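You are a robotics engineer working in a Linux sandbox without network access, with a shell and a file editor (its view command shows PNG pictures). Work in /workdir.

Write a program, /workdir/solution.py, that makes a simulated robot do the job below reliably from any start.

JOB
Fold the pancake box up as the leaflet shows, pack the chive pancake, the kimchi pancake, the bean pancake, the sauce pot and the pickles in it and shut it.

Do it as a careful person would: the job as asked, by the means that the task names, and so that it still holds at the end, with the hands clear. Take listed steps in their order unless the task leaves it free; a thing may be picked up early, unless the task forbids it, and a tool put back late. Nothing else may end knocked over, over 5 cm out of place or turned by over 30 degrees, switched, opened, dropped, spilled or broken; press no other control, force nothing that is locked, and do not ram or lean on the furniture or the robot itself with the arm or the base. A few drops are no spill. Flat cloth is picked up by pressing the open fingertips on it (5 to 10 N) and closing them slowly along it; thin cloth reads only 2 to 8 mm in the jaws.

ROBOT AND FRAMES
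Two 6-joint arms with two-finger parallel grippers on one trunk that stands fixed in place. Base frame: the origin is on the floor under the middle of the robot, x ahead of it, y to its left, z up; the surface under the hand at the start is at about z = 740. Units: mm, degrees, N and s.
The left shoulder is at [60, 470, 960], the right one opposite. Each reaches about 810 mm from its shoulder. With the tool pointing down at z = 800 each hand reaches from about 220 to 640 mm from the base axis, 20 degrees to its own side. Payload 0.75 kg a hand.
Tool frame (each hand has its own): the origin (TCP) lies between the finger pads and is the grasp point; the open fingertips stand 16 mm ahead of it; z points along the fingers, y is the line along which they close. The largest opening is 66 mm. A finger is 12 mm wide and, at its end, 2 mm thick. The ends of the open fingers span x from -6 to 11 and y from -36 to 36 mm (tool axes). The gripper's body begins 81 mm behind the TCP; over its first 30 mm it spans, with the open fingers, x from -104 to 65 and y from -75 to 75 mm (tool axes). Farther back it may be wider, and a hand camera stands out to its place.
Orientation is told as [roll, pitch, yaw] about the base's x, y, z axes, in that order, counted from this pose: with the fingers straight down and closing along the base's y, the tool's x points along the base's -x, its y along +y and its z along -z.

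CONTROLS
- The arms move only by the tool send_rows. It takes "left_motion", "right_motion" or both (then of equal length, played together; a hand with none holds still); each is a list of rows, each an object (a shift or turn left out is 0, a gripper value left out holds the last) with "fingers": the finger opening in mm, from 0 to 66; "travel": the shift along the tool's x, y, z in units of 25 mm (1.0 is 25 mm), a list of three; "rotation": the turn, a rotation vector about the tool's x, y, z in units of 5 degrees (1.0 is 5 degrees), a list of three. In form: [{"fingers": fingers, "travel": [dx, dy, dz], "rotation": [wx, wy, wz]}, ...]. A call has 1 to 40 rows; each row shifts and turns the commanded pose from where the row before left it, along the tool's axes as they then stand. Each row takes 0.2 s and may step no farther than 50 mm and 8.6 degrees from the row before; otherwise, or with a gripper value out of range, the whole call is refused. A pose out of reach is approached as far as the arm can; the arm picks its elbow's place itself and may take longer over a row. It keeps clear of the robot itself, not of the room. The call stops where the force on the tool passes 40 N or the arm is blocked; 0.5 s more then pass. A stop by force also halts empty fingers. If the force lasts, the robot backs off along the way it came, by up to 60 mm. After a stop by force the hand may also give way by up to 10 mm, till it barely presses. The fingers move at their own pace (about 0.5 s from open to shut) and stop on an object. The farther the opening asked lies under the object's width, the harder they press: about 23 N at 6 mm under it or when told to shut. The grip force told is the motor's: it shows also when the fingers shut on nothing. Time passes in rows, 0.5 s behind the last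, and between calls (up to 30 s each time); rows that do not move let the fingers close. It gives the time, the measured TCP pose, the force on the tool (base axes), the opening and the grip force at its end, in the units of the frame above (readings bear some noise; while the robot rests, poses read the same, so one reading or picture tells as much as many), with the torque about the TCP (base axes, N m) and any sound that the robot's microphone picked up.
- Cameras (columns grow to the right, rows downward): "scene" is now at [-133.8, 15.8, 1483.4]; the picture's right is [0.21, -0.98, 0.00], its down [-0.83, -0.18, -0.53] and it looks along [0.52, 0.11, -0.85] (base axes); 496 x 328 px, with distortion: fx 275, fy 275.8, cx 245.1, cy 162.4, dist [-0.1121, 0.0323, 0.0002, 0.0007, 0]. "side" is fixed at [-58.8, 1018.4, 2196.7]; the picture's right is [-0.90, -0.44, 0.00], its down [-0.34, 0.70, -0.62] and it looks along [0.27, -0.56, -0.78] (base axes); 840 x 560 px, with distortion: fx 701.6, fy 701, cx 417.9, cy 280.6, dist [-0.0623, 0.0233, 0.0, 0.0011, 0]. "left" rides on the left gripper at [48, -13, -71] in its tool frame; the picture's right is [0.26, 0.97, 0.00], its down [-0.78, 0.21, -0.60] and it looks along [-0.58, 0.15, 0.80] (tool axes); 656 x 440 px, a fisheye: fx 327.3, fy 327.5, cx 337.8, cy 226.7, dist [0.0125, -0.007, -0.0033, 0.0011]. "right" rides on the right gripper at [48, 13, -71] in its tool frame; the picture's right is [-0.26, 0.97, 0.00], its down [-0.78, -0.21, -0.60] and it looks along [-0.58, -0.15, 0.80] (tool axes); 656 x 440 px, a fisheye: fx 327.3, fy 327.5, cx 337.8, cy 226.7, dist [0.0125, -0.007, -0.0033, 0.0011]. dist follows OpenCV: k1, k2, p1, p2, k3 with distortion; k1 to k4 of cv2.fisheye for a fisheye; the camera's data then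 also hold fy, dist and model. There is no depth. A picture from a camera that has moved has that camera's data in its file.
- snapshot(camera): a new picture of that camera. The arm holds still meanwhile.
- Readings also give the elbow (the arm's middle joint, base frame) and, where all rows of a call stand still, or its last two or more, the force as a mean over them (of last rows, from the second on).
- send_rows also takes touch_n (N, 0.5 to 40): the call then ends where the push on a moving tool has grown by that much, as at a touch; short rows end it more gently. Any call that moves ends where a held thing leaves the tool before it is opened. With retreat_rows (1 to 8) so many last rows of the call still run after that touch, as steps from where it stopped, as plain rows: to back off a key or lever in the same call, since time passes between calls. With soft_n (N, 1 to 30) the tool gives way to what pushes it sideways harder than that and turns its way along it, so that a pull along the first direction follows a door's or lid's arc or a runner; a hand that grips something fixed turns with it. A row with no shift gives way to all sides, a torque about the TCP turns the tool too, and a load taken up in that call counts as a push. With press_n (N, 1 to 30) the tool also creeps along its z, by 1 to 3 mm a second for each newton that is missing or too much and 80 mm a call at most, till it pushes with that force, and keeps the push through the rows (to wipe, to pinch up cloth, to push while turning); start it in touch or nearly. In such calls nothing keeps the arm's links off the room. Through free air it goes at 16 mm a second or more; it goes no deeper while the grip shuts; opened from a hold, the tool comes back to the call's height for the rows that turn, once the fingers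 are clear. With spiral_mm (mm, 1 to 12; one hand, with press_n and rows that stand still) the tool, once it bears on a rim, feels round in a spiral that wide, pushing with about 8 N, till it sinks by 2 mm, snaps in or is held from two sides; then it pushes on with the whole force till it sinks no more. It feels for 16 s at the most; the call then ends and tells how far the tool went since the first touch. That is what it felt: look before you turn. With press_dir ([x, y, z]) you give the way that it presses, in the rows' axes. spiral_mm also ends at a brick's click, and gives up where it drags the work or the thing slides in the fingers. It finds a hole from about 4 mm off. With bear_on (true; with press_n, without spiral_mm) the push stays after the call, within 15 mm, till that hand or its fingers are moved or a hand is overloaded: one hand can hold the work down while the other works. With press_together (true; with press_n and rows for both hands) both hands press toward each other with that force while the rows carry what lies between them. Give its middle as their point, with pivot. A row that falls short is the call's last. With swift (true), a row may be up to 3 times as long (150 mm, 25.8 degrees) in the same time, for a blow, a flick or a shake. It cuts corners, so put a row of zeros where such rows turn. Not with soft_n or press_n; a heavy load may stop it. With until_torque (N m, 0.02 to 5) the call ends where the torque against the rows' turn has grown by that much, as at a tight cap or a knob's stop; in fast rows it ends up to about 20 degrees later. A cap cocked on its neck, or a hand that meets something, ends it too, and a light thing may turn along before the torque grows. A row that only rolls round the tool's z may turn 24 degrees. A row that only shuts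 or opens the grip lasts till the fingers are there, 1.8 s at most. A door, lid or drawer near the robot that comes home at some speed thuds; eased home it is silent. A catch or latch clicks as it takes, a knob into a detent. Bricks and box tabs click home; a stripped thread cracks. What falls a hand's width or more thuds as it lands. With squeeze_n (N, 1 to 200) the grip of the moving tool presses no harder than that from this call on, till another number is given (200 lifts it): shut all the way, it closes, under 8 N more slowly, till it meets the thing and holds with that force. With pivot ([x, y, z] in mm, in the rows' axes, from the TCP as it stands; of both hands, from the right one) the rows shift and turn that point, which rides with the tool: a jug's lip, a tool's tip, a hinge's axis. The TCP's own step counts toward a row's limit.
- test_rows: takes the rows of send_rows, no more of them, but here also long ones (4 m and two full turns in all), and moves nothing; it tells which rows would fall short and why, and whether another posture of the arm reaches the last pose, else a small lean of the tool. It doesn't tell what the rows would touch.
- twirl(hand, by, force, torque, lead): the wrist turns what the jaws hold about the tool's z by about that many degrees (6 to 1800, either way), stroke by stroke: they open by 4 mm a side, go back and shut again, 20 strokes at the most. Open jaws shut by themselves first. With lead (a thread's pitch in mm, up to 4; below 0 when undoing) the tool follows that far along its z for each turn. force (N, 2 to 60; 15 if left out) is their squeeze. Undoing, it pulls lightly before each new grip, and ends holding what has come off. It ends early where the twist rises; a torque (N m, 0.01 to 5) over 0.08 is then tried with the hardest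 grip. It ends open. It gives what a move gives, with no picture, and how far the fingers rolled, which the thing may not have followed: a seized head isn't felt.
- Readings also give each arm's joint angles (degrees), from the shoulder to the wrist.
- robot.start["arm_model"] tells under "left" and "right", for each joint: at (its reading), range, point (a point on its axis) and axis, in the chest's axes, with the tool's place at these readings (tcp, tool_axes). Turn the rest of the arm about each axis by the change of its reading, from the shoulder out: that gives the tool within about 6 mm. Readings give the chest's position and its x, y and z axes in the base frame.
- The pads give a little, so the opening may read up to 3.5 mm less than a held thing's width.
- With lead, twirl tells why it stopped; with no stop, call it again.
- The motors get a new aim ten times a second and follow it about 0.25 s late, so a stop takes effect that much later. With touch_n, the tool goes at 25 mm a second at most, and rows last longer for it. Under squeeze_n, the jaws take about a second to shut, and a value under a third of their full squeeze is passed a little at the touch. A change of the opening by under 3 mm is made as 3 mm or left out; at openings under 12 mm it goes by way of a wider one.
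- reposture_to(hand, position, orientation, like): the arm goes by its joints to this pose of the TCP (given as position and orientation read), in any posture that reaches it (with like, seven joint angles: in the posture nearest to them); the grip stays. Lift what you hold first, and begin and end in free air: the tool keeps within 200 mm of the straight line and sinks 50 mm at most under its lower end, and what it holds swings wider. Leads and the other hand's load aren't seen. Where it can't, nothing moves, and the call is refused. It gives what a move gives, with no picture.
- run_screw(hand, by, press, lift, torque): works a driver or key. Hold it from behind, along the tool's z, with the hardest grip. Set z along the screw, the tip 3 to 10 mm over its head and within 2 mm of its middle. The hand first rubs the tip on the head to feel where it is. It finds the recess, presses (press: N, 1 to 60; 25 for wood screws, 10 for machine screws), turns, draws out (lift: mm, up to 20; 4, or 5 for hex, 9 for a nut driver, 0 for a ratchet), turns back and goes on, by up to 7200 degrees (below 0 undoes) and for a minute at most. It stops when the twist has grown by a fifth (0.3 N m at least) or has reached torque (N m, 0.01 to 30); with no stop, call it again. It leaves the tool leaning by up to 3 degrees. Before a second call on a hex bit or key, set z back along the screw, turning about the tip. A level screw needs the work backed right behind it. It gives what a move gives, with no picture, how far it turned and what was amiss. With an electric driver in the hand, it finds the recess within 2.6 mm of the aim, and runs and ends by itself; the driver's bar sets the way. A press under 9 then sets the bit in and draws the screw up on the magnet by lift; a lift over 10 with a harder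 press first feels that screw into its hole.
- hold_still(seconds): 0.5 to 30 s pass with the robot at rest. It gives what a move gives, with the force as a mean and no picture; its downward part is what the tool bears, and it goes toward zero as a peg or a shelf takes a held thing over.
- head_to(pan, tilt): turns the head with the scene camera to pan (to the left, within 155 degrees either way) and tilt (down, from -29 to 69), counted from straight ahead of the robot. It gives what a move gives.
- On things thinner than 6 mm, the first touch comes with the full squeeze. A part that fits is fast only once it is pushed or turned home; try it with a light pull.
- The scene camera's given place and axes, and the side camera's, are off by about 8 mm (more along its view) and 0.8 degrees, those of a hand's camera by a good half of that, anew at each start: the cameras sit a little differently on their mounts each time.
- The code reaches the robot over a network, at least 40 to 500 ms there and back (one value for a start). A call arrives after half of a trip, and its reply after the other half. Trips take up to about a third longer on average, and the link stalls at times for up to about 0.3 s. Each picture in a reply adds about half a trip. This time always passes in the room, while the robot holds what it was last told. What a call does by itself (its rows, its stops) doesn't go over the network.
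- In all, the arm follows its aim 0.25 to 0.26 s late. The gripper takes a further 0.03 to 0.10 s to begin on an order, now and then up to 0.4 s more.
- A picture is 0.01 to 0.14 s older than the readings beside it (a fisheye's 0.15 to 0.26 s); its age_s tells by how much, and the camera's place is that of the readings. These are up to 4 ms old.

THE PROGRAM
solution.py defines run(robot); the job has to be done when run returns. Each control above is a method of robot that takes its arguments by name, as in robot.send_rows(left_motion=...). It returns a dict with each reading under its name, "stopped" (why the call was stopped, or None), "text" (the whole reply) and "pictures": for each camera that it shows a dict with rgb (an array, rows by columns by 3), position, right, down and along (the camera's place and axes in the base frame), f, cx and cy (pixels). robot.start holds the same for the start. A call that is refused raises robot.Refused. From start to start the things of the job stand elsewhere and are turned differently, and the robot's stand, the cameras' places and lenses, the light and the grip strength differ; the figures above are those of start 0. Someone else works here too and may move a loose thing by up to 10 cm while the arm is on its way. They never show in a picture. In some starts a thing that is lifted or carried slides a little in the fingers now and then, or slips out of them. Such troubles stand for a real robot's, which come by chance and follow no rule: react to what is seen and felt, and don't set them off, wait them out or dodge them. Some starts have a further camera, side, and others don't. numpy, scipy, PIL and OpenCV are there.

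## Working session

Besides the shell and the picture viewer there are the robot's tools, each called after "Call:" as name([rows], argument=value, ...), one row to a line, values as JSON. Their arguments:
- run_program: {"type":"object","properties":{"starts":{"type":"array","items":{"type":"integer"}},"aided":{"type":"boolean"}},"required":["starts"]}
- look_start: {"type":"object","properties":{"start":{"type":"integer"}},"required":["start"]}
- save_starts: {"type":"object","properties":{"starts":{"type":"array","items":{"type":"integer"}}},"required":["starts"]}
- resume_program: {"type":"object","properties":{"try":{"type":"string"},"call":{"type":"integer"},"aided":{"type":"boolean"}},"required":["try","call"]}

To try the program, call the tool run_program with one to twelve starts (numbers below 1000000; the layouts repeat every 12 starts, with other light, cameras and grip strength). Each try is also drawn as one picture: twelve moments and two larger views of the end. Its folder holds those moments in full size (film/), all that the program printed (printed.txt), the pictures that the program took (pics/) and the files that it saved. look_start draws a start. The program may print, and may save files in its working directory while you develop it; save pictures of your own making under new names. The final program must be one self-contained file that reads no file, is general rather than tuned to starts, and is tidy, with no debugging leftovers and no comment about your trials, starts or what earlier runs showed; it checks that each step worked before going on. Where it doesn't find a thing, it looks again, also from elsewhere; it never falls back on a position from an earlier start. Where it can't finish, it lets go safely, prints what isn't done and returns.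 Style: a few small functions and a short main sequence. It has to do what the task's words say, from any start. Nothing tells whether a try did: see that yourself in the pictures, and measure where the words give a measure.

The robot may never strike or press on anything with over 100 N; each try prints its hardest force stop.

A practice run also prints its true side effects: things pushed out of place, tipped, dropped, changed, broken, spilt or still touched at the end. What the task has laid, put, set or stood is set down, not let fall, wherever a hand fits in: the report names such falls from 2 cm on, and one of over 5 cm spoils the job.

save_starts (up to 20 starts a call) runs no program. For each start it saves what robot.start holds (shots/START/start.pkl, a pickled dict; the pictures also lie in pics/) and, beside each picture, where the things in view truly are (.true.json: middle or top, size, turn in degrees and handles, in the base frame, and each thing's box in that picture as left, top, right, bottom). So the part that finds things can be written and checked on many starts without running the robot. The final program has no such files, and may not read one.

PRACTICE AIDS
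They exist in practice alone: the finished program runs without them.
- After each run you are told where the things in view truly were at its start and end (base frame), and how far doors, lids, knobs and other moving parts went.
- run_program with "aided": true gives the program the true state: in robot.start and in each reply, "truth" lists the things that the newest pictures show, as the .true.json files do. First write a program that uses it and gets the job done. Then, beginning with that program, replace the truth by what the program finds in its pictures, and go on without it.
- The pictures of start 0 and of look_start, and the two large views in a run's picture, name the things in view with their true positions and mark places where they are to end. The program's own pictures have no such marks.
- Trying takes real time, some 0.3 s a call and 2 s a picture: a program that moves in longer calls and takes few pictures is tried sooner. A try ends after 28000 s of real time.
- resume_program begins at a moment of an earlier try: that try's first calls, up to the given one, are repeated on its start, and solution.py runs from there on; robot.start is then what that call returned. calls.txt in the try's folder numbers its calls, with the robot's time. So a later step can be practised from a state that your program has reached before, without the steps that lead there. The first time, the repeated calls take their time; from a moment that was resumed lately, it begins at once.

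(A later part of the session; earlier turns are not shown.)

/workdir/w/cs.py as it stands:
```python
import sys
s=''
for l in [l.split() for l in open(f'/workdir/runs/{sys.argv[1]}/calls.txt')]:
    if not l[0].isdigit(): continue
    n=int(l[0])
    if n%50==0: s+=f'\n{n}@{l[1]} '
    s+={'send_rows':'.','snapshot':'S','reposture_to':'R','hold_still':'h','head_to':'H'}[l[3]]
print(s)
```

Call:
run_program(starts=[192,193,194,195,196,197,198,199,200,201,202,203])

```text
start 192: the program ran to its end; ended at 1448 s after 624 calls; force stops 0; side effects: none; picture: runs/073_start192/film.png
truly, at the start (base frame, mm): pancake box middle [394.0, 90.0, 741.0], turned 166.0 degrees; chive pancake middle [299.0, 345.0, 748.0], turned -34.0 degrees; pancake box inside top [394.0, 88.0, 743.0], turned 166.0 degrees; kimchi pancake middle [505.0, 438.0, 748.0], turned 110.0 degrees; bean pancake middle [570.0, 309.0, 748.0], turned 143.0 degrees; sauce pot middle [379.0, -353.0, 752.0], turned -25.0 degrees; pickles middle [524.0, -291.0, 752.0], turned -49.0 degrees; pancake box back wall middle [365.0, -28.0, 741.0], turned to -0.0 degrees (shut 90.0, open 0.0); pancake box lid middle [337.0, -140.0, 741.0], turned to 0.0 degrees (shut 90.0, open 0.0); pancake box right lid wing middle [224.0, -115.0, 741.0], turned to 0.0 degrees (shut 90.0, open 0.0); pancake box right back ear middle [243.0, 4.0, 741.0], turned to 0.0 degrees (shut 90.0, open 0.0); pancake box inner wall middle [437.0, 259.0, 741.0], turned to 0.0 degrees (shut 90.0, open 0.0); pancake box left lid wing middle [448.0, -171.0, 741.0], turned to 0.0 degrees (shut 90.0, open 0.0); pancake box left back ear middle [487.0, -58.0, 741.0], turned to 0.0 degrees (shut 90.0, open 0.0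); pancake box wall top middle [430.0, 233.0, 741.0], turned to -0.0 degrees (shut 90.0, open 0.0); pancake box lid flap middle [310.0, -247.0, 741.0], turned to 0.0 degrees (shut 90.0, open 0.0)
truly, at the end (base frame, mm): pancake box middle [402.0, -13.0, 741.0], turned -179.0 degrees; chive pancake middle [448.0, 15.0, 751.0], turned -89.0 degrees; pancake box inside top [402.0, -14.0, 743.0], turned -179.0 degrees; kimchi pancake middle [358.0, 13.0, 751.0], turned 91.0 degrees; bean pancake middle [405.0, -66.0, 751.0], turned 77.0 degrees; sauce pot middle [461.0, -64.0, 755.0], turned 5.0 degrees; pickles middle [347.0, -68.0, 755.0], turned 61.0 degrees
truly, parts that move: pancake box back wall turns from 90 (shut) to 0 (open) degrees: -0 at the start, -0 to 90.5 on the way, 87.4 at the end; pancake box lid turns from 90 (shut) to 0 (open) degrees: 0 at the start, 0 to 93.4 on the way, 93.4 at the end; pancake box right lid wing turns from 90 (shut) to 0 (open) degrees: 0 at the start, -0.2 to 164.2 on the way, 95.8 at the end; pancake box right back ear turns from 90 (shut) to 0 (open) degrees: 0 at the start, -59.4 to 163.8 on the way, 89.4 at the end; pancake box inner wall turns from 90 (shut) to 0 (open) degrees: 0 at the start, 0 to 109.2 on the way, 87.5 at the end; pancake box left lid wing turns from 90 (shut) to 0 (open) degrees: 0 at the start, 0 to 164.7 on the way, 94.8 at the end; pancake box left back ear turns from 90 (shut) to 0 (open) degrees: 0 at the start, -65.7 to 170.9 on the way, 89.4 at the end; pancake box wall top turns from 90 (shut) to 0 (open) degrees: -0 at the start, -0 to 97 on the way, 91.7 at the end

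start 193: the program ran to its end; ended at 1555 s after 625 calls; force stops 0; side effects: none; picture: runs/073_start193/film.png
truly, at the start (base frame, mm): pancake box middle [412.0, 68.0, 741.0], turned 172.0 degrees; chive pancake middle [338.0, 377.0, 748.0], turned -147.0 degrees; pancake box inside top [412.0, 67.0, 743.0], turned 172.0 degrees; kimchi pancake middle [484.0, 424.0, 748.0], turned 104.0 degrees; bean pancake middle [608.0, 409.0, 748.0], turned -103.0 degrees; sauce pot middle [339.0, -385.0, 752.0], turned 118.0 degrees; pickles middle [462.0, -364.0, 752.0], turned -18.0 degrees; pancake box back wall middle [394.0, -51.0, 741.0], turned to -0.0 degrees (shut 90.0, open 0.0); pancake box right back ear middle [270.0, -32.0, 741.0], turned to 0.0 degrees (shut 90.0, open 0.0); pancake box lid middle [377.0, -165.0, 741.0], turned to 0.0 degrees (shut 90.0, open 0.0); pancake box right lid wing middle [262.0, -152.0, 741.0], turned to 0.0 degrees (shut 90.0, open 0.0); pancake box right side middle [287.0, 87.0, 741.0], turned to 0.0 degrees (shut 90.0, open 0.0); pancake box left back ear middle [518.0, -69.0, 741.0], turned to 0.0 degrees (shut 90.0, open 0.0); pancake box right front ear middle [305.0, 208.0, 741.0], turned to -0.0 degrees (shut 90.0, open 0.0); pancake box front wall middle [429.0, 188.0, 741.0], turned to -0.0 degrees (shut 90.0, open 0.0); pancake box wall top middle [433.0, 215.0, 741.0], turned to -0.0 degrees (shut 90.0, open 0.0)
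truly, at the end (base frame, mm): pancake box middle [400.0, -2.0, 741.0], turned 179.0 degrees; chive pancake middle [445.0, 23.0, 751.0], turned 89.0 degrees; pancake box inside top [400.0, -4.0, 743.0], turned 179.0 degrees; kimchi pancake middle [353.0, 24.0, 751.0], turned 89.0 degrees; bean pancake middle [399.0, -55.0, 751.0], turned 174.0 degrees; sauce pot middle [457.0, -56.0, 755.0], turned 147.0 degrees; pickles middle [341.0, -57.0, 755.0], turned 101.0 degrees
truly, parts that move: pancake box back wall turns from 90 (shut) to 0 (open) degrees: -0 at the start, -0 to 90.5 on the way, 87.4 at the end; pancake box right back ear turns from 90 (shut) to 0 (open) degrees: 0 at the start, -45.7 to 159.1 on the way, 89.4 at the end; pancake box lid turns from 90 (shut) to 0 (open) degrees: 0 at the start, 0 to 92.8 on the way, 92.8 at the end; pancake box right lid wing turns from 90 (shut) to 0 (open) degrees: 0 at the start, -0.4 to 164.1 on the way, 94.5 at the end; pancake box right side turns from 90 (shut) to 0 (open) degrees: 0 at the start, 0 to 151 on the way, 89.3 at the end; pancake box left back ear turns from 90 (shut) to 0 (open) degrees: 0 at the start, -73.1 to 169.5 on the way, 89.4 at the end; pancake box right front ear turns from 90 (shut) to 0 (open) degrees: -0 at the start, -45.7 to 144.7 on the way, 89.6 at the end; pancake box front wall turns from 90 (shut) to 0 (open) degrees: -0 at the start, -0 to 90 on the way, 89.4 at the end

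start 194: the program ran to its end; ended at 1621 s after 646 calls; force stops 0; side effects: none; picture: runs/073_start194/film.png
truly, at the start (base frame, mm): pancake box middle [401.0, 91.0, 741.0], turned 151.0 degrees; chive pancake middle [344.0, 363.0, 748.0], turned 100.0 degrees; pancake box inside top [400.0, 89.0, 743.0], turned 151.0 degrees; kimchi pancake middle [463.0, 398.0, 748.0], turned 125.0 degrees; bean pancake middle [577.0, 325.0, 748.0], turned 36.0 degrees; sauce pot middle [457.0, -280.0, 752.0], turned -26.0 degrees; pickles middle [509.0, -423.0, 752.0], turned -104.0 degrees; pancake box right front ear middle [351.0, 259.0, 741.0], turned to -0.0 degrees (shut 90.0, open 0.0); pancake box right side middle [291.0, 152.0, 741.0], turned to 0.0 degrees (shut 90.0, open 0.0); pancake box front wall middle [460.0, 196.0, 741.0], turned to -0.0 degrees (shut 90.0, open 0.0); pancake box wall top middle [473.0, 220.0, 741.0], turned to -0.0 degrees (shut 90.0, open 0.0); pancake box inner wall middle [486.0, 244.0, 741.0], turned to 0.0 degrees (shut 90.0, open 0.0); pancake box back wall middle [342.0, -15.0, 741.0], turned to -0.0 degrees (shut 90.0, open 0.0); pancake box lid middle [286.0, -116.0, 741.0], turned to 0.0 degrees (shut 90.0, open 0.0); pancake box right lid wing middle [183.0, -62.0, 741.0], turned to 0.0 degrees (shut 90.0, open 0.0); pancake box right back ear middle [233.0, 47.0, 741.0], turned to 0.0 degrees (shut 90.0, open 0.0)
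truly, at the end (base frame, mm): pancake box middle [399.0, 1.0, 741.0], turned -179.0 degrees; chive pancake middle [444.0, 30.0, 751.0], turned 91.0 degrees; pancake box inside top [399.0, -1.0, 743.0], turned -179.0 degrees; kimchi pancake middle [355.0, 28.0, 751.0], turned 91.0 degrees; bean pancake middle [400.0, -55.0, 751.0], turned -45.0 degrees; sauce pot middle [459.0, -51.0, 755.0], turned -6.0 degrees; pickles middle [343.0, -55.0, 755.0], turned 16.0 degrees
truly, parts that move: pancake box right front ear turns from 90 (shut) to 0 (open) degrees: -0 at the start, -65 to 141.6 on the way, 89.6 at the end; pancake box right side turns from 90 (shut) to 0 (open) degrees: 0 at the start, 0 to 156.6 on the way, 90.4 at the end; pancake box front wall turns from 90 (shut) to 0 (open) degrees: -0 at the start, -0 to 90 on the way, 89.4 at the end; pancake box wall top turns from 90 (shut) to 0 (open) degrees: -0 at the start, -0 to 98 on the way, 90.4 at the end; pancake box inner wall turns from 90 (shut) to 0 (open) degrees: 0 at the start, 0 to 109.7 on the way, 88.7 at the end; pancake box back wall turns from 90 (shut) to 0 (open) degrees: -0 at the start, -0 to 90.5 on the way, 87.4 at the end; pancake box lid turns from 90 (shut) to 0 (open) degrees: 0 at the start, 0 to 92.8 on the way, 92.8 at the end; pancake box right lid wing turns from 90 (shut) to 0 (open) degrees: 0 at the start, 0 to 161.5 on the way, 91.6 at the end

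start 195: the program ran to its end; ended at 1424 s after 603 calls; force stops 0; side effects: none; picture: runs/073_start195/film.png
truly, at the start (base frame, mm): pancake box middle [418.0, 6.0, 741.0], turned 163.0 degrees; chive pancake middle [301.0, 305.0, 748.0], turned 146.0 degrees; pancake box inside top [418.0, 5.0, 743.0], turned 163.0 degrees; kimchi pancake middle [561.0, 275.0, 748.0], turned -29.0 degrees; bean pancake middle [443.0, 357.0, 748.0], turned -170.0 degrees; sauce pot middle [567.0, -487.0, 752.0], turned -56.0 degrees; pickles middle [318.0, -473.0, 752.0], turned 46.0 degrees; pancake box right front ear middle [335.0, 160.0, 741.0], turned to -0.0 degrees (shut 90.0, open 0.0); pancake box front wall middle [454.0, 122.0, 741.0], turned to -0.0 degrees (shut 90.0, open 0.0); pancake box wall top middle [462.0, 148.0, 741.0], turned to -0.0 degrees (shut 90.0, open 0.0); pancake box inner wall middle [470.0, 174.0, 741.0], turned to 0.0 degrees (shut 90.0, open 0.0); pancake box lid middle [349.0, -219.0, 741.0], turned to 0.0 degrees (shut 90.0, open 0.0); pancake box back wall middle [383.0, -109.0, 741.0], turned to -0.0 degrees (shut 90.0, open 0.0); pancake box right side middle [298.0, 44.0, 741.0], turned to 0.0 degrees (shut 90.0, open 0.0); pancake box left lid wing middle [458.0, -257.0, 741.0], turned to 0.0 degrees (shut 90.0, open 0.0); pancake box right lid wing middle [237.0, -188.0, 741.0], turned to 0.0 degrees (shut 90.0, open 0.0)
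truly, at the end (base frame, mm): pancake box middle [395.0, -10.0, 741.0], turned 179.0 degrees; chive pancake middle [441.0, 15.0, 751.0], turned 89.0 degrees; pancake box inside top [395.0, -12.0, 743.0], turned 179.0 degrees; kimchi pancake middle [352.0, 18.0, 751.0], turned -91.0 degrees; bean pancake middle [393.0, -63.0, 751.0], turned 120.0 degrees; sauce pot middle [454.0, -60.0, 755.0], turned -7.0 degrees; pickles middle [338.0, -64.0, 755.0], turned 174.0 degrees
truly, parts that move: pancake box right front ear turns from 90 (shut) to 0 (open) degrees: -0 at the start, -57 to 146.2 on the way, 89.6 at the end; pancake box front wall turns from 90 (shut) to 0 (open) degrees: -0 at the start, -0 to 90 on the way, 89.4 at the end; pancake box wall top turns from 90 (shut) to 0 (open) degrees: -0 at the start, -0 to 97.7 on the way, 90.8 at the end; pancake box inner wall turns from 90 (shut) to 0 (open) degrees: 0 at the start, 0 to 109.4 on the way, 88.3 at the end; pancake box lid turns from 90 (shut) to 0 (open) degrees: 0 at the start, 0 to 94.6 on the way, 94.5 at the end; pancake box back wall turns from 90 (shut) to 0 (open) degrees: -0 at the start, -0 to 90.5 on the way, 87.5 at the end; pancake box right side turns from 90 (shut) to 0 (open) degrees: 0 at the start, 0 to 154.2 on the way, 89.6 at the end; pancake box left lid wing turns from 90 (shut) to 0 (open) degrees: 0 at the start, -0.4 to 169.4 on the way, 91.6 at the end

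start 196: the program ran to its end; ended at 1440 s after 613 calls; force stops 0; side effects: none; picture: runs/073_start196/film.png
truly, at the start (base frame, mm): pancake box middle [432.0, 58.0, 741.0], turned 158.0 degrees; chive pancake middle [303.0, 391.0, 748.0], turned -132.0 degrees; pancake box inside top [432.0, 57.0, 743.0], turned 158.0 degrees; kimchi pancake middle [638.0, 428.0, 748.0], turned 130.0 degrees; bean pancake middle [585.0, 309.0, 748.0], turned 130.0 degrees; sauce pot middle [565.0, -389.0, 752.0], turned -25.0 degrees; pickles middle [435.0, -371.0, 752.0], turned -60.0 degrees; pancake box right front ear middle [361.0, 218.0, 741.0], turned to -0.0 degrees (shut 90.0, open 0.0); pancake box lid middle [345.0, -161.0, 741.0], turned to 0.0 degrees (shut 90.0, open 0.0); pancake box back wall middle [388.0, -54.0, 741.0], turned to -0.0 degrees (shut 90.0, open 0.0); pancake box right lid wing middle [236.0, -121.0, 741.0], turned to 0.0 degrees (shut 90.0, open 0.0); pancake box inner wall middle [498.0, 221.0, 741.0], turned to 0.0 degrees (shut 90.0, open 0.0); pancake box right back ear middle [271.0, -7.0, 741.0], turned to 0.0 degrees (shut 90.0, open 0.0); pancake box wall top middle [488.0, 196.0, 741.0], turned to -0.0 degrees (shut 90.0, open 0.0); pancake box front wall middle [477.0, 170.0, 741.0], turned to -0.0 degrees (shut 90.0, open 0.0); pancake box left lid wing middle [451.0, -207.0, 741.0], turned to 0.0 degrees (shut 90.0, open 0.0)
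truly, at the end (base frame, mm): pancake box middle [394.0, 5.0, 741.0], turned -176.0 degrees; chive pancake middle [437.0, 35.0, 751.0], turned 94.0 degrees; pancake box inside top [394.0, 3.0, 743.0], turned -176.0 degrees; kimchi pancake middle [348.0, 27.0, 751.0], turned 94.0 degrees; bean pancake middle [397.0, -47.0, 751.0], turned 66.0 degrees; sauce pot middle [455.0, -45.0, 755.0], turned 18.0 degrees; pickles middle [338.0, -52.0, 755.0], turned 64.0 degrees
truly, parts that move: pancake box right front ear turns from 90 (shut) to 0 (open) degrees: -0 at the start, -68.2 to 146.6 on the way, 89.6 at the end; pancake box lid turns from 90 (shut) to 0 (open) degrees: 0 at the start, 0 to 94.5 on the way, 94.5 at the end; pancake box back wall turns from 90 (shut) to 0 (open) degrees: -0 at the start, -0 to 90.5 on the way, 87.5 at the end; pancake box right lid wing turns from 90 (shut) to 0 (open) degrees: 0 at the start, 0 to 164.9 on the way, 95.4 at the end; pancake box inner wall turns from 90 (shut) to 0 (open) degrees: 0 at the start, 0 to 109.6 on the way, 87.5 at the end; pancake box right back ear turns from 90 (shut) to 0 (open) degrees: 0 at the start, -68.1 to 162 on the way, 89.4 at the end; pancake box wall top turns from 90 (shut) to 0 (open) degrees: -0 at the start, -0 to 97.8 on the way, 91.7 at the end; pancake box front wall turns from 90 (shut) to 0 (open) degrees: -0 at the start, -0 to 90.6 on the way, 89.4 at the end

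start 197: the program ran to its end; ended at 1516 s after 646 calls; force stops 0; side effects: none; picture: runs/073_start197/film.png
truly, at the start (base frame, mm): pancake box middle [456.0, 66.0, 741.0], turned 172.0 degrees; chive pancake middle [299.0, 294.0, 748.0], turned -92.0 degrees; pancake box inside top [456.0, 64.0, 743.0], turned 172.0 degrees; kimchi pancake middle [375.0, 423.0, 748.0], turned 53.0 degrees; bean pancake middle [636.0, 299.0, 748.0], turned -131.0 degrees; sauce pot middle [422.0, -376.0, 752.0], turned -51.0 degrees; pickles middle [496.0, -473.0, 752.0], turned -131.0 degrees; pancake box right back ear middle [314.0, -35.0, 741.0], turned to 0.0 degrees (shut 90.0, open 0.0); pancake box right lid wing middle [306.0, -154.0, 741.0], turned to 0.0 degrees (shut 90.0, open 0.0); pancake box back wall middle [438.0, -54.0, 741.0], turned to -0.0 degrees (shut 90.0, open 0.0); pancake box lid middle [421.0, -168.0, 741.0], turned to 0.0 degrees (shut 90.0, open 0.0); pancake box right front ear middle [350.0, 205.0, 741.0], turned to -0.0 degrees (shut 90.0, open 0.0); pancake box right side middle [332.0, 84.0, 741.0], turned to 0.0 degrees (shut 90.0, open 0.0); pancake box lid flap middle [405.0, -278.0, 741.0], turned to 0.0 degrees (shut 90.0, open 0.0); pancake box front wall middle [474.0, 185.0, 741.0], turned to -0.0 degrees (shut 90.0, open 0.0); pancake box wall top middle [478.0, 212.0, 741.0], turned to -0.0 degrees (shut 90.0, open 0.0)
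truly, at the end (base frame, mm): pancake box middle [397.0, -11.0, 741.0], turned 179.0 degrees; chive pancake middle [443.0, 16.0, 751.0], turned -90.0 degrees; pancake box inside top [397.0, -13.0, 743.0], turned 179.0 degrees; kimchi pancake middle [353.0, 18.0, 751.0], turned -91.0 degrees; bean pancake middle [397.0, -64.0, 751.0], turned 159.0 degrees; sauce pot middle [456.0, -64.0, 755.0], turned -10.0 degrees; pickles middle [339.0, -65.0, 755.0], turned -2.0 degrees
truly, parts that move: pancake box right back ear turns from 90 (shut) to 0 (open) degrees: 0 at the start, -61.5 to 162.4 on the way, 89.4 at the end; pancake box right lid wing turns from 90 (shut) to 0 (open) degrees: 0 at the start, -0.1 to 163.6 on the way, 95.6 at the end; pancake box back wall turns from 90 (shut) to 0 (open) degrees: -0 at the start, -0 to 90.5 on the way, 87.5 at the end; pancake box lid turns from 90 (shut) to 0 (open) degrees: 0 at the start, 0 to 93.4 on the way, 93.4 at the end; pancake box right front ear turns from 90 (shut) to 0 (open) degrees: -0 at the start, -61.5 to 142.6 on the way, 89.6 at the end; pancake box right side turns from 90 (shut) to 0 (open) degrees: 0 at the start, 0 to 155.6 on the way, 89.4 at the end; pancake box lid flap turns from 90 (shut) to 0 (open) degrees: 0 at the start, -6.8 to 113.4 on the way, 86.3 at the end; pancake box front wall turns from 90 (shut) to 0 (open) degrees: -0 at the start, -0 to 90.5 on the way, 89.4 at the end

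start 198: the program ran to its end; ended at 1571 s after 653 calls; force stops 0; side effects: none; picture: runs/073_start198/film.png
truly, at the start (base frame, mm): pancake box middle [439.0, -37.0, 741.0], turned -179.0 degrees; chive pancake middle [373.0, 353.0, 748.0], turned 89.0 degrees; pancake box inside top [439.0, -39.0, 743.0], turned -179.0 degrees; kimchi pancake middle [587.0, 312.0, 748.0], turned -93.0 degrees; bean pancake middle [402.0, 227.0, 748.0], turned 66.0 degrees; sauce pot middle [362.0, -502.0, 752.0], turned -61.0 degrees; pickles middle [431.0, -602.0, 752.0], turned -143.0 degrees; pancake box lid middle [442.0, -273.0, 741.0], turned to 0.0 degrees (shut 90.0, open 0.0); pancake box right lid wing middle [326.0, -278.0, 741.0], turned to 0.0 degrees (shut 90.0, open 0.0); pancake box back wall middle [440.0, -158.0, 741.0], turned to -0.0 degrees (shut 90.0, open 0.0); pancake box lid flap middle [444.0, -384.0, 741.0], turned to 0.0 degrees (shut 90.0, open 0.0); pancake box right back ear middle [315.0, -159.0, 741.0], turned to 0.0 degrees (shut 90.0, open 0.0); pancake box left lid wing middle [558.0, -275.0, 741.0], turned to 0.0 degrees (shut 90.0, open 0.0); pancake box left back ear middle [566.0, -155.0, 741.0], turned to 0.0 degrees (shut 90.0, open 0.0); pancake box right front ear middle [311.0, 84.0, 741.0], turned to -0.0 degrees (shut 90.0, open 0.0); pancake box right side middle [313.0, -39.0, 741.0], turned to 0.0 degrees (shut 90.0, open 0.0)
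truly, at the end (base frame, mm): pancake box middle [396.0, -5.0, 741.0], turned 179.0 degrees; chive pancake middle [442.0, 19.0, 751.0], turned 89.0 degrees; pancake box inside top [396.0, -7.0, 743.0], turned 179.0 degrees; kimchi pancake middle [352.0, 23.0, 751.0], turned -91.0 degrees; bean pancake middle [395.0, -62.0, 751.0], turned 15.0 degrees; sauce pot middle [456.0, -59.0, 755.0], turned -2.0 degrees; pickles middle [339.0, -57.0, 755.0], turned 6.0 degrees
truly, parts that move: pancake box lid turns from 90 (shut) to 0 (open) degrees: 0 at the start, 0 to 93.4 on the way, 93.4 at the end; pancake box right lid wing turns from 90 (shut) to 0 (open) degrees: 0 at the start, 0 to 167.3 on the way, 92.8 at the end; pancake box back wall turns from 90 (shut) to 0 (open) degrees: -0 at the start, -0 to 90.5 on the way, 87.4 at the end; pancake box lid flap turns from 90 (shut) to 0 (open) degrees: 0 at the start, -4.4 to 112.9 on the way, 86.3 at the end; pancake box right back ear turns from 90 (shut) to 0 (open) degrees: 0 at the start, -60.4 to 163.1 on the way, 89.4 at the end; pancake box left lid wing turns from 90 (shut) to 0 (open) degrees: 0 at the start, -0.5 to 164.6 on the way, 97.1 at the end; pancake box left back ear turns from 90 (shut) to 0 (open) degrees: 0 at the start, -64.4 to 171.2 on the way, 89.4 at the end; pancake box right front ear turns from 90 (shut) to 0 (open) degrees: -0 at the start, -60.4 to 139.1 on the way, 89.6 at the end

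start 199: the program ran to its end; ended at 1510 s after 650 calls; force stops 0; side effects: none; picture: runs/073_start199/film.png
truly, at the start (base frame, mm): pancake box middle [477.0, -37.0, 741.0], turned 20.0 degrees; chive pancake middle [349.0, 374.0, 748.0], turned -29.0 degrees; pancake box inside top [476.0, -35.0, 743.0], turned 20.0 degrees; kimchi pancake middle [580.0, 500.0, 748.0], turned -153.0 degrees; bean pancake middle [636.0, 223.0, 748.0], turned -170.0 degrees; sauce pot middle [712.0, -292.0, 752.0], turned 151.0 degrees; pickles middle [528.0, -303.0, 752.0], turned 162.0 degrees; pancake box lid middle [395.0, 185.0, 741.0], turned to 0.0 degrees (shut 90.0, open 0.0); pancake box lid flap middle [356.0, 289.0, 741.0], turned to 0.0 degrees (shut 90.0, open 0.0); pancake box right lid wing middle [502.0, 228.0, 741.0], turned to 0.0 degrees (shut 90.0, open 0.0); pancake box left lid wing middle [285.0, 148.0, 741.0], turned to 0.0 degrees (shut 90.0, open 0.0); pancake box left side middle [359.0, -80.0, 741.0], turned to 0.0 degrees (shut 90.0, open 0.0); pancake box back wall middle [435.0, 77.0, 741.0], turned to -0.0 degrees (shut 90.0, open 0.0); pancake box left front ear middle [401.0, -195.0, 741.0], turned to -0.0 degrees (shut 90.0, open 0.0); pancake box right back ear middle [553.0, 120.0, 741.0], turned to 0.0 degrees (shut 90.0, open 0.0); pancake box left back ear middle [317.0, 33.0, 741.0], turned to 0.0 degrees (shut 90.0, open 0.0)
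truly, at the end (base frame, mm): pancake box middle [397.0, -4.0, 741.0], turned 2.0 degrees; chive pancake middle [441.0, 28.0, 751.0], turned -88.0 degrees; pancake box inside top [396.0, -2.0, 743.0], turned 2.0 degrees; kimchi pancake middle [351.0, 29.0, 751.0], turned 91.0 degrees; bean pancake middle [398.0, -56.0, 751.0], turned 119.0 degrees; sauce pot middle [456.0, -49.0, 755.0], turned -178.0 degrees; pickles middle [342.0, -56.0, 755.0], turned -85.0 degrees
truly, parts that move: pancake box lid turns from 90 (shut) to 0 (open) degrees: 0 at the start, 0 to 92.9 on the way, 92.9 at the end; pancake box lid flap turns from 90 (shut) to 0 (open) degrees: 0 at the start, -5.2 to 113.2 on the way, 86.7 at the end; pancake box right lid wing turns from 90 (shut) to 0 (open) degrees: 0 at the start, -0.1 to 167.4 on the way, 98.3 at the end; pancake box left lid wing turns from 90 (shut) to 0 (open) degrees: 0 at the start, 0 to 160.6 on the way, 93.1 at the end; pancake box left side turns from 90 (shut) to 0 (open) degrees: 0 at the start, 0 to 156.4 on the way, 89.4 at the end; pancake box back wall turns from 90 (shut) to 0 (open) degrees: -0 at the start, -0 to 90.6 on the way, 87.4 at the end; pancake box left front ear turns from 90 (shut) to 0 (open) degrees: -0 at the start, -64.4 to 143.9 on the way, 89.6 at the end; pancake box right back ear turns from 90 (shut) to 0 (open) degrees: 0 at the start, -67.7 to 168 on the way, 89.4 at the end

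start 200: the program ran to its end; ended at 1464 s after 582 calls; force stops 0; side effects: none; picture: runs/073_start200/film.png
truly, at the start (base frame, mm): pancake box middle [432.0, 35.0, 741.0], turned 169.0 degrees; chive pancake middle [371.0, 399.0, 748.0], turned 118.0 degrees; pancake box inside top [432.0, 33.0, 743.0], turned 169.0 degrees; kimchi pancake middle [689.0, 287.0, 748.0], turned 85.0 degrees; bean pancake middle [307.0, 266.0, 748.0], turned 117.0 degrees; sauce pot middle [382.0, -555.0, 752.0], turned 65.0 degrees; pickles middle [558.0, -542.0, 752.0], turned -23.0 degrees; pancake box right front ear middle [332.0, 179.0, 741.0], turned to -0.0 degrees (shut 90.0, open 0.0); pancake box front wall middle [455.0, 154.0, 741.0], turned to -0.0 degrees (shut 90.0, open 0.0); pancake box wall top middle [460.0, 181.0, 741.0], turned to -0.0 degrees (shut 90.0, open 0.0); pancake box inner wall middle [465.0, 207.0, 741.0], turned to 0.0 degrees (shut 90.0, open 0.0); pancake box right side middle [309.0, 59.0, 741.0], turned to 0.0 degrees (shut 90.0, open 0.0); pancake box right lid wing middle [274.0, -178.0, 741.0], turned to 0.0 degrees (shut 90.0, open 0.0); pancake box right back ear middle [286.0, -59.0, 741.0], turned to 0.0 degrees (shut 90.0, open 0.0); pancake box left front ear middle [579.0, 132.0, 741.0], turned to -0.0 degrees (shut 90.0, open 0.0); pancake box lid middle [388.0, -197.0, 741.0], turned to 0.0 degrees (shut 90.0, open 0.0)
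truly, at the end (base frame, mm): pancake box middle [389.0, -8.0, 741.0], turned 179.0 degrees; chive pancake middle [436.0, 17.0, 751.0], turned 89.0 degrees; pancake box inside top [389.0, -10.0, 743.0], turned 179.0 degrees; kimchi pancake middle [346.0, 20.0, 751.0], turned 90.0 degrees; bean pancake middle [389.0, -62.0, 751.0], turned 64.0 degrees; sauce pot middle [452.0, -66.0, 755.0], turned 127.0 degrees; pickles middle [331.0, -62.0, 755.0], turned 116.0 degrees
truly, parts that move: pancake box right front ear turns from 90 (shut) to 0 (open) degrees: -0 at the start, -64.6 to 147.2 on the way, 89.6 at the end; pancake box front wall turns from 90 (shut) to 0 (open) degrees: -0 at the start, -0 to 90.5 on the way, 89.4 at the end; pancake box wall top turns from 90 (shut) to 0 (open) degrees: -0 at the start, -0 to 98.1 on the way, 91 at the end; pancake box inner wall turns from 90 (shut) to 0 (open) degrees: 0 at the start, 0 to 109.4 on the way, 88.1 at the end; pancake box right side turns from 90 (shut) to 0 (open) degrees: 0 at the start, 0 to 156.5 on the way, 89.3 at the end; pancake box right lid wing turns from 90 (shut) to 0 (open) degrees: 0 at the start, 0 to 168 on the way, 93.6 at the end; pancake box right back ear turns from 90 (shut) to 0 (open) degrees: 0 at the start, -64.6 to 166.9 on the way, 89.4 at the end; pancake box left front ear turns from 90 (shut) to 0 (open) degrees: -0 at the start, -71.7 to 153.1 on the way, 89.6 at the end

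start 201: the program ran to its end; ended at 1418 s after 587 calls; force stops 0; side effects: none; picture: runs/073_start201/film.png
truly, at the start (base frame, mm): pancake box middle [436.0, -33.0, 741.0], turned -178.0 degrees; chive pancake middle [446.0, 453.0, 748.0], turned 38.0 degrees; pancake box inside top [436.0, -35.0, 743.0], turned -178.0 degrees; kimchi pancake middle [381.0, 316.0, 748.0], turned -70.0 degrees; bean pancake middle [661.0, 312.0, 748.0], turned -113.0 degrees; sauce pot middle [382.0, -463.0, 752.0], turned 18.0 degrees; pickles middle [627.0, -411.0, 752.0], turned -41.0 degrees; pancake box right back ear middle [314.0, -157.0, 741.0], turned to 0.0 degrees (shut 90.0, open 0.0); pancake box right side middle [311.0, -36.0, 741.0], turned to 0.0 degrees (shut 90.0, open 0.0); pancake box back wall middle [440.0, -154.0, 741.0], turned to -0.0 degrees (shut 90.0, open 0.0); pancake box right lid wing middle [327.0, -276.0, 741.0], turned to 0.0 degrees (shut 90.0, open 0.0); pancake box right front ear middle [308.0, 86.0, 741.0], turned to -0.0 degrees (shut 90.0, open 0.0); pancake box inner wall middle [432.0, 142.0, 741.0], turned to 0.0 degrees (shut 90.0, open 0.0); pancake box lid middle [443.0, -269.0, 741.0], turned to 0.0 degrees (shut 90.0, open 0.0); pancake box wall top middle [432.0, 115.0, 741.0], turned to -0.0 degrees (shut 90.0, open 0.0); pancake box front wall middle [433.0, 88.0, 741.0], turned to -0.0 degrees (shut 90.0, open 0.0)
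truly, at the end (base frame, mm): pancake box middle [400.0, 2.0, 741.0], turned 179.0 degrees; chive pancake middle [448.0, 29.0, 751.0], turned -91.0 degrees; pancake box inside top [400.0, 0.0, 743.0], turned 179.0 degrees; bean pancake middle [400.0, -49.0, 751.0], turned 175.0 degrees; sauce pot middle [456.0, -55.0, 755.0], turned 66.0 degrees; pickles middle [340.0, -50.0, 755.0], turned 78.0 degrees
truly, parts that move: pancake box right back ear turns from 90 (shut) to 0 (open) degrees: 0 at the start, -61.5 to 160.3 on the way, 89.4 at the end; pancake box right side turns from 90 (shut) to 0 (open) degrees: 0 at the start, 0 to 155.5 on the way, 89.3 at the end; pancake box back wall turns from 90 (shut) to 0 (open) degrees: -0 at the start, -0 to 90.5 on the way, 87.4 at the end; pancake box right lid wing turns from 90 (shut) to 0 (open) degrees: 0 at the start, 0 to 168.7 on the way, 93.1 at the end; pancake box right front ear turns from 90 (shut) to 0 (open) degrees: -0 at the start, -61.5 to 146 on the way, 89.6 at the end; pancake box inner wall turns from 90 (shut) to 0 (open) degrees: 0 at the start, 0 to 109.5 on the way, 88.2 at the end; pancake box lid turns from 90 (shut) to 0 (open) degrees: 0 at the start, 0 to 92.8 on the way, 92.8 at the end; pancake box wall top turns from 90 (shut) to 0 (open) degrees: -0 at the start, -0 to 98 on the way, 90.9 at the end

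start 202: the program ran to its end; ended at 1550 s after 660 calls; force stops 0; side effects: none; picture: runs/073_start202/film.png
truly, at the start (base frame, mm): pancake box middle [453.0, -8.0, 741.0], turned 16.0 degrees; chive pancake middle [312.0, 405.0, 748.0], turned -102.0 degrees; pancake box inside top [452.0, -6.0, 743.0], turned 16.0 degrees; kimchi pancake middle [444.0, 515.0, 748.0], turned 45.0 degrees; bean pancake middle [661.0, 292.0, 748.0], turned -160.0 degrees; sauce pot middle [323.0, -331.0, 752.0], turned 71.0 degrees; pickles middle [537.0, -418.0, 752.0], turned 75.0 degrees; pancake box left front ear middle [365.0, -160.0, 741.0], turned to -0.0 degrees (shut 90.0, open 0.0); pancake box left side middle [332.0, -42.0, 741.0], turned to 0.0 degrees (shut 90.0, open 0.0); pancake box right lid wing middle [499.0, 254.0, 741.0], turned to 0.0 degrees (shut 90.0, open 0.0); pancake box lid flap middle [359.0, 327.0, 741.0], turned to 0.0 degrees (shut 90.0, open 0.0); pancake box lid middle [389.0, 220.0, 741.0], turned to 0.0 degrees (shut 90.0, open 0.0); pancake box front wall middle [485.0, -124.0, 741.0], turned to -0.0 degrees (shut 90.0, open 0.0); pancake box wall top middle [493.0, -150.0, 741.0], turned to -0.0 degrees (shut 90.0, open 0.0); pancake box inner wall middle [500.0, -176.0, 741.0], turned to 0.0 degrees (shut 90.0, open 0.0); pancake box left back ear middle [299.0, 74.0, 741.0], turned to 0.0 degrees (shut 90.0, open 0.0)
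truly, at the end (base frame, mm): pancake box middle [396.0, -1.0, 741.0], turned 2.0 degrees; chive pancake middle [435.0, 39.0, 751.0], turned -88.0 degrees; pancake box inside top [396.0, 1.0, 743.0], turned 2.0 degrees; kimchi pancake middle [348.0, 36.0, 751.0], turned -88.0 degrees; sauce pot middle [456.0, -45.0, 755.0], turned 91.0 degrees; pickles middle [338.0, -51.0, 755.0], turned -164.0 degrees
truly, parts that move: pancake box left front ear turns from 90 (shut) to 0 (open) degrees: -0 at the start, -56.8 to 144.8 on the way, 89.6 at the end; pancake box left side turns from 90 (shut) to 0 (open) degrees: 0 at the start, 0 to 154.1 on the way, 89.4 at the end; pancake box right lid wing turns from 90 (shut) to 0 (open) degrees: 0 at the start, 0 to 169.3 on the way, 99.1 at the end; pancake box lid flap turns from 90 (shut) to 0 (open) degrees: 0 at the start, -9.2 to 114.7 on the way, 86.3 at the end; pancake box lid turns from 90 (shut) to 0 (open) degrees: 0 at the start, 0 to 93.4 on the way, 93.4 at the end; pancake box front wall turns from 90 (shut) to 0 (open) degrees: -0 at the start, -0 to 90.5 on the way, 89.4 at the end; pancake box wall top turns from 90 (shut) to 0 (open) degrees: -0 at the start, -0 to 97.6 on the way, 90.7 at the end; pancake box inner wall turns from 90 (shut) to 0 (open) degrees: 0 at the start, 0 to 109.1 on the way, 88.5 at the end

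start 203: the program ran to its end; ended at 1763 s after 675 calls; force stops 0; side effects: none; picture: runs/073_start203/film.png
truly, at the start (base frame, mm): pancake box middle [420.0, 123.0, 741.0], turned 157.0 degrees; chive pancake middle [607.0, 339.0, 748.0], turned -64.0 degrees; pancake box inside top [419.0, 121.0, 743.0], turned 157.0 degrees; kimchi pancake middle [329.0, 409.0, 748.0], turned 156.0 degrees; bean pancake middle [408.0, 524.0, 748.0], turned 130.0 degrees; sauce pot middle [317.0, -290.0, 752.0], turned -12.0 degrees; pickles middle [447.0, -356.0, 752.0], turned -110.0 degrees; pancake box inner wall middle [487.0, 284.0, 741.0], turned to 0.0 degrees (shut 90.0, open 0.0); pancake box wall top middle [477.0, 260.0, 741.0], turned to -0.0 degrees (shut 90.0, open 0.0); pancake box front wall middle [466.0, 234.0, 741.0], turned to -0.0 degrees (shut 90.0, open 0.0); pancake box right front ear middle [351.0, 284.0, 741.0], turned to -0.0 degrees (shut 90.0, open 0.0); pancake box left front ear middle [583.0, 188.0, 741.0], turned to -0.0 degrees (shut 90.0, open 0.0); pancake box right side middle [304.0, 171.0, 741.0], turned to 0.0 degrees (shut 90.0, open 0.0); pancake box right lid wing middle [221.0, -54.0, 741.0], turned to 0.0 degrees (shut 90.0, open 0.0); pancake box lid middle [329.0, -95.0, 741.0], turned to 0.0 degrees (shut 90.0, open 0.0); pancake box right back ear middle [258.0, 60.0, 741.0], turned to 0.0 degrees (shut 90.0, open 0.0)
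truly, at the end (base frame, mm): pancake box middle [397.0, -3.0, 741.0], turned -179.0 degrees; chive pancake middle [440.0, 25.0, 751.0], turned -89.0 degrees; pancake box inside top [397.0, -5.0, 743.0], turned -179.0 degrees; kimchi pancake middle [352.0, 21.0, 751.0], turned 90.0 degrees; bean pancake middle [398.0, -58.0, 751.0], turned 30.0 degrees; sauce pot middle [457.0, -55.0, 755.0], turned 7.0 degrees; pickles middle [340.0, -57.0, 755.0], turned 0.0 degrees
truly, parts that move: pancake box inner wall turns from 90 (shut) to 0 (open) degrees: 0 at the start, 0 to 109.4 on the way, 88.5 at the end; pancake box wall top turns from 90 (shut) to 0 (open) degrees: -0 at the start, -0 to 97.9 on the way, 90.6 at the end; pancake box front wall turns from 90 (shut) to 0 (open) degrees: -0 at the start, -0 to 90 on the way, 89.4 at the end; pancake box right front ear turns from 90 (shut) to 0 (open) degrees: -0 at the start, -68.4 to 148.6 on the way, 89.6 at the end; pancake box left front ear turns from 90 (shut) to 0 (open) degrees: -0 at the start, -12.3 to 150 on the way, 89.6 at the end; pancake box right side turns from 90 (shut) to 0 (open) degrees: 0 at the start, 0 to 157.7 on the way, 89.8 at the end; pancake box right lid wing turns from 90 (shut) to 0 (open) degrees: 0 at the start, 0 to 163.8 on the way, 95.8 at the end; pancake box lid turns from 90 (shut) to 0 (open) degrees: 0 at the start, 0 to 92.9 on the way, 92.9 at the end
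```

```bash
cd /workdir; for d in runs/073_start*; do echo "$d: $(cat $d/printed.txt | head -3)"; done; ls runs/073_start201 runs/073_start201/film; ls runs/073_start201/pics | tail -12
```

```text
runs/073_start192: 
runs/073_start193: 
runs/073_start194: 
runs/073_start195: 
runs/073_start196: 
runs/073_start197: 
runs/073_start198: 
runs/073_start199: 
runs/073_start200: 
runs/073_start201: 
runs/073_start202: 
runs/073_start203: 
runs/073_start201:
calls.txt
film
film.png
pics
printed.txt
solution.py

runs/073_start201/film:
00_0s.png
01_40s.png
02_92s.png
03_135s.png
04_218s.png
05_310s.png
06_485s.png
07_674s.png
08_840s.png
09_985s.png
10_1213s.png
11_1418s.png
609_right.json
609_right.png
626_left.json
626_left.png
640_left.json
640_left.png
641_right.json
641_right.png
644_left.json
644_left.png
645_right.json
645_right.png
```

View /workdir/runs/073_start201/film.png

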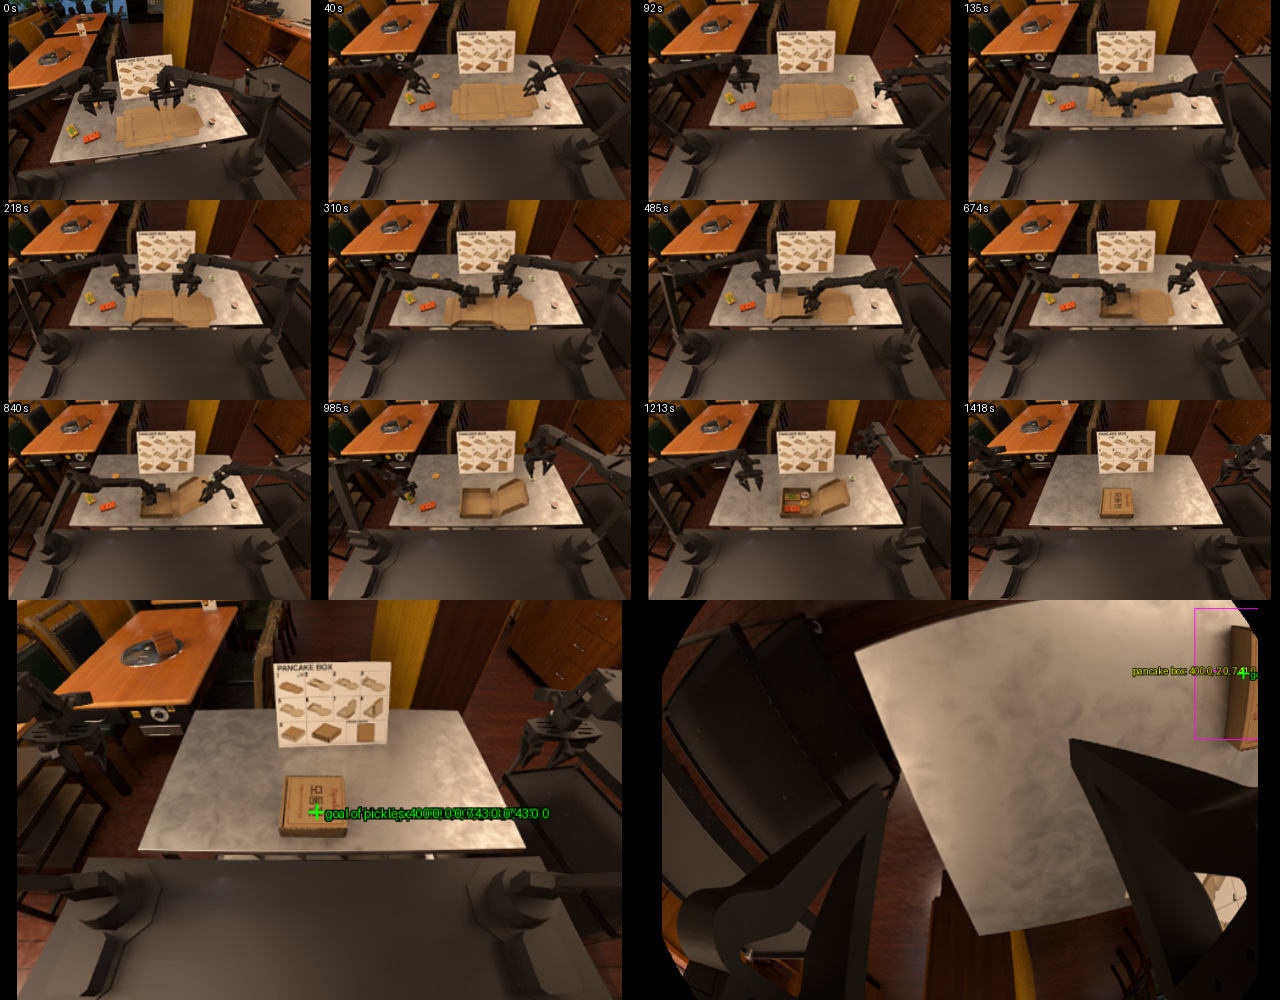

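```bash
cd /workdir/w && cat > endsheet.py <<'EOF'
import sys, glob, json, numpy as np, cv2
run=sys.argv[1]; starts=sys.argv[2:]
dirs=sorted(glob.glob(f'../runs/0{run}_start*'))
if starts: dirs=[d for d in dirs if d.split('start')[1] in starts]
def proj(j,P):
    A=np.array([j['right'],j['down'],j['along']]); v=A@(np.array(P)-j['position'])
    r=np.hypot(v[0],v[1]); a=np.arctan2(r,v[2])
    s=a if j.get('model')=='fisheye' else np.tan(min(a,1.2))
    return j['cx']+j['f']*s*v[0]/r, j['cy']+j['f']*s*v[1]/r
tiles=[]
for d in dirs:
    ps=sorted(glob.glob(d+'/pics/*.png'),key=lambda p:int(p.split('/')[-1].split('_')[0]))
    row=[]
    for p in ps[-2:]:
        im=cv2.imread(p); row.append(cv2.resize(im,(328,220),interpolation=cv2.INTER_AREA))
    t=np.hstack(row); cv2.putText(t,d.split('start')[1],(5,20),0,0.7,(0,255,0),2); tiles.append(t)
while len(tiles)%2: tiles.append(0*tiles[0])
cv2.imwrite('a.png',np.vstack([np.hstack(tiles[i:i+2]) for i in range(0,len(tiles),2)]))
EOF
python3 endsheet.py 73; python3 cs.py 073_start195 | tail -12 | cut -c1-600
```

```text
50@81.7 .S...S..........S........SS......SS......S.......S
100@185.7 .......h...S........SS......SS......S.......S.....
150@312.0 .h...S........SS......S....h....S......S....h....S
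200@441.0 ........S....h....S........S....h....S........S...
250@554.2 .............S..................h..............S..
300@685.1 ......S...............S.............S............R
350@833.9 .S.............S.............S............S.R..SS.
400@995.8 .S....S...S....S............S...SS..S.....S...S...
450@1074.9 S.........S...SS..S..S...S....S............S...SS.
500@1159.3 ..S.....S...S...S.........S...SS...S.....S...S....
550@1248.6 S............S...SS..............S............SS..
600@1402.9 SS..
```

View /workdir/w/a.png

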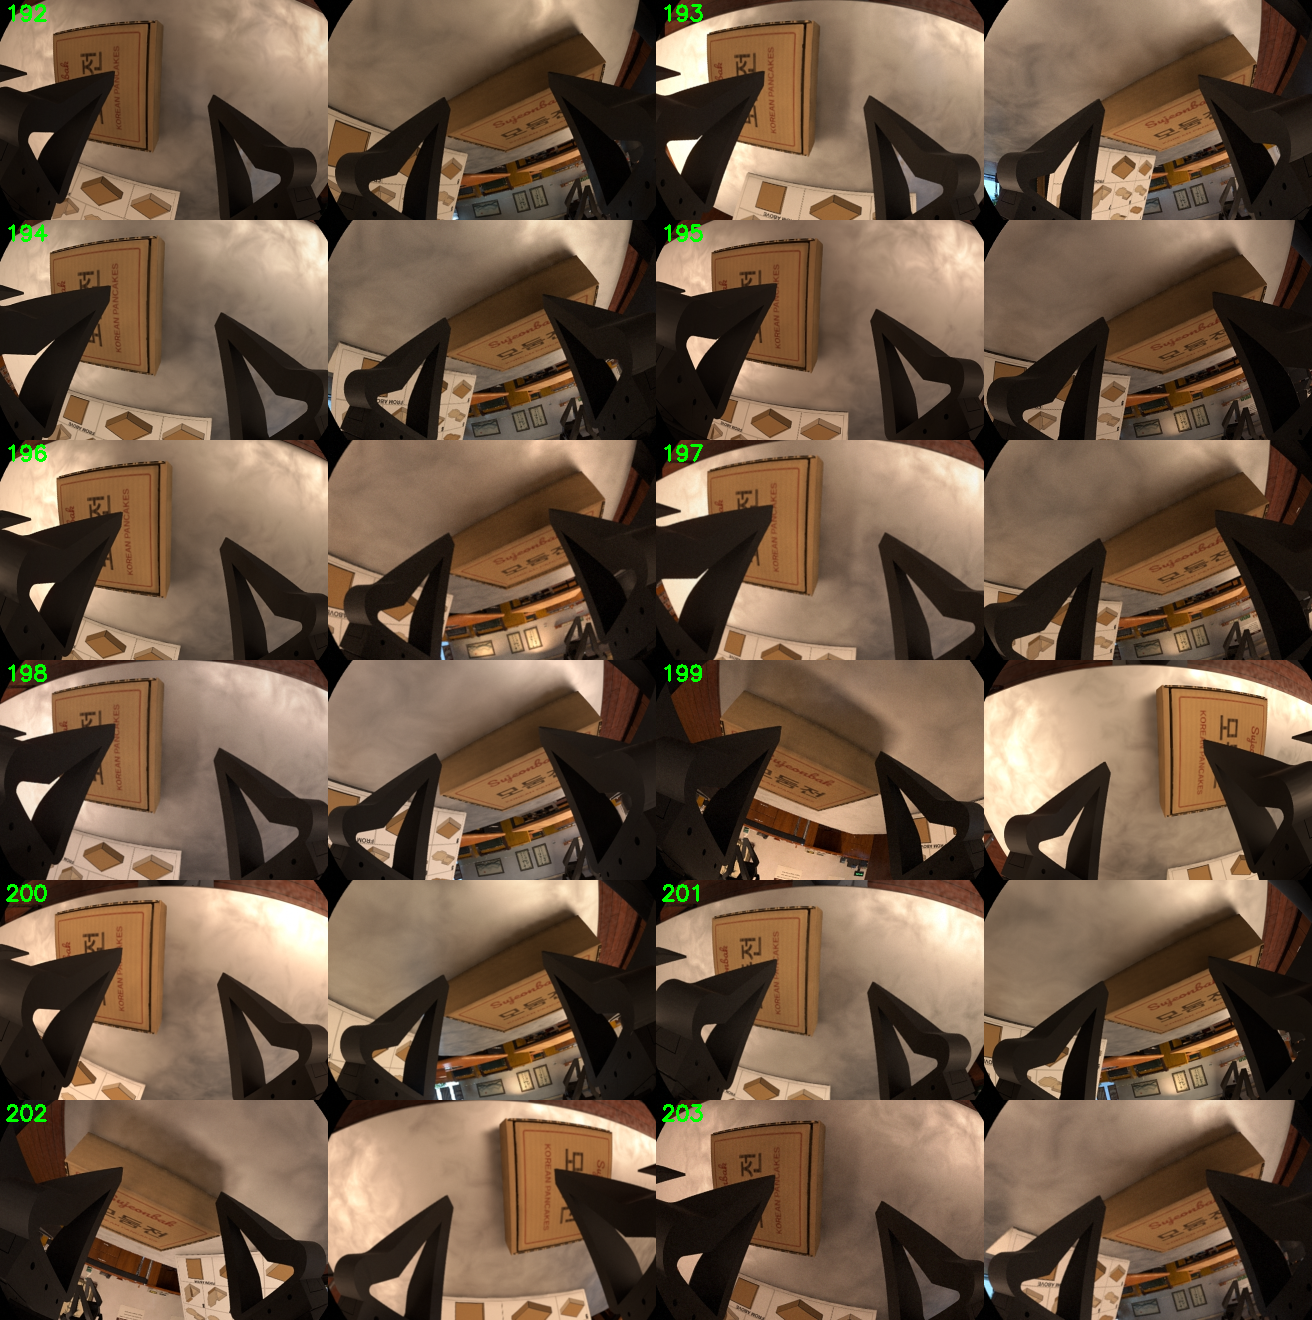

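```bash
cd /workdir/w && cat > packsheet.py <<'EOF'
import sys, glob, numpy as np, cv2
run=sys.argv[1]; k=int(sys.argv[2]) if len(sys.argv)>2 else 7
tiles=[]
for d in sorted(glob.glob(f'../runs/0{run}_start*')):
    ps=sorted(glob.glob(d+'/pics/*.png'),key=lambda p:int(p.split('/')[-1].split('_')[0]))
    t=np.hstack([cv2.resize(cv2.imread(p),(328,220),interpolation=cv2.INTER_AREA) for p in ps[-k:-k+2]])
    cv2.putText(t,d.split('start')[1],(5,20),0,0.7,(0,255,0),2); tiles.append(t)
while len(tiles)%2: tiles.append(0*tiles[0])
cv2.imwrite('a.png',np.vstack([np.hstack(tiles[i:i+2]) for i in range(0,len(tiles),2)]))
EOF
python3 packsheet.py 73
```

```text
(no output)
```

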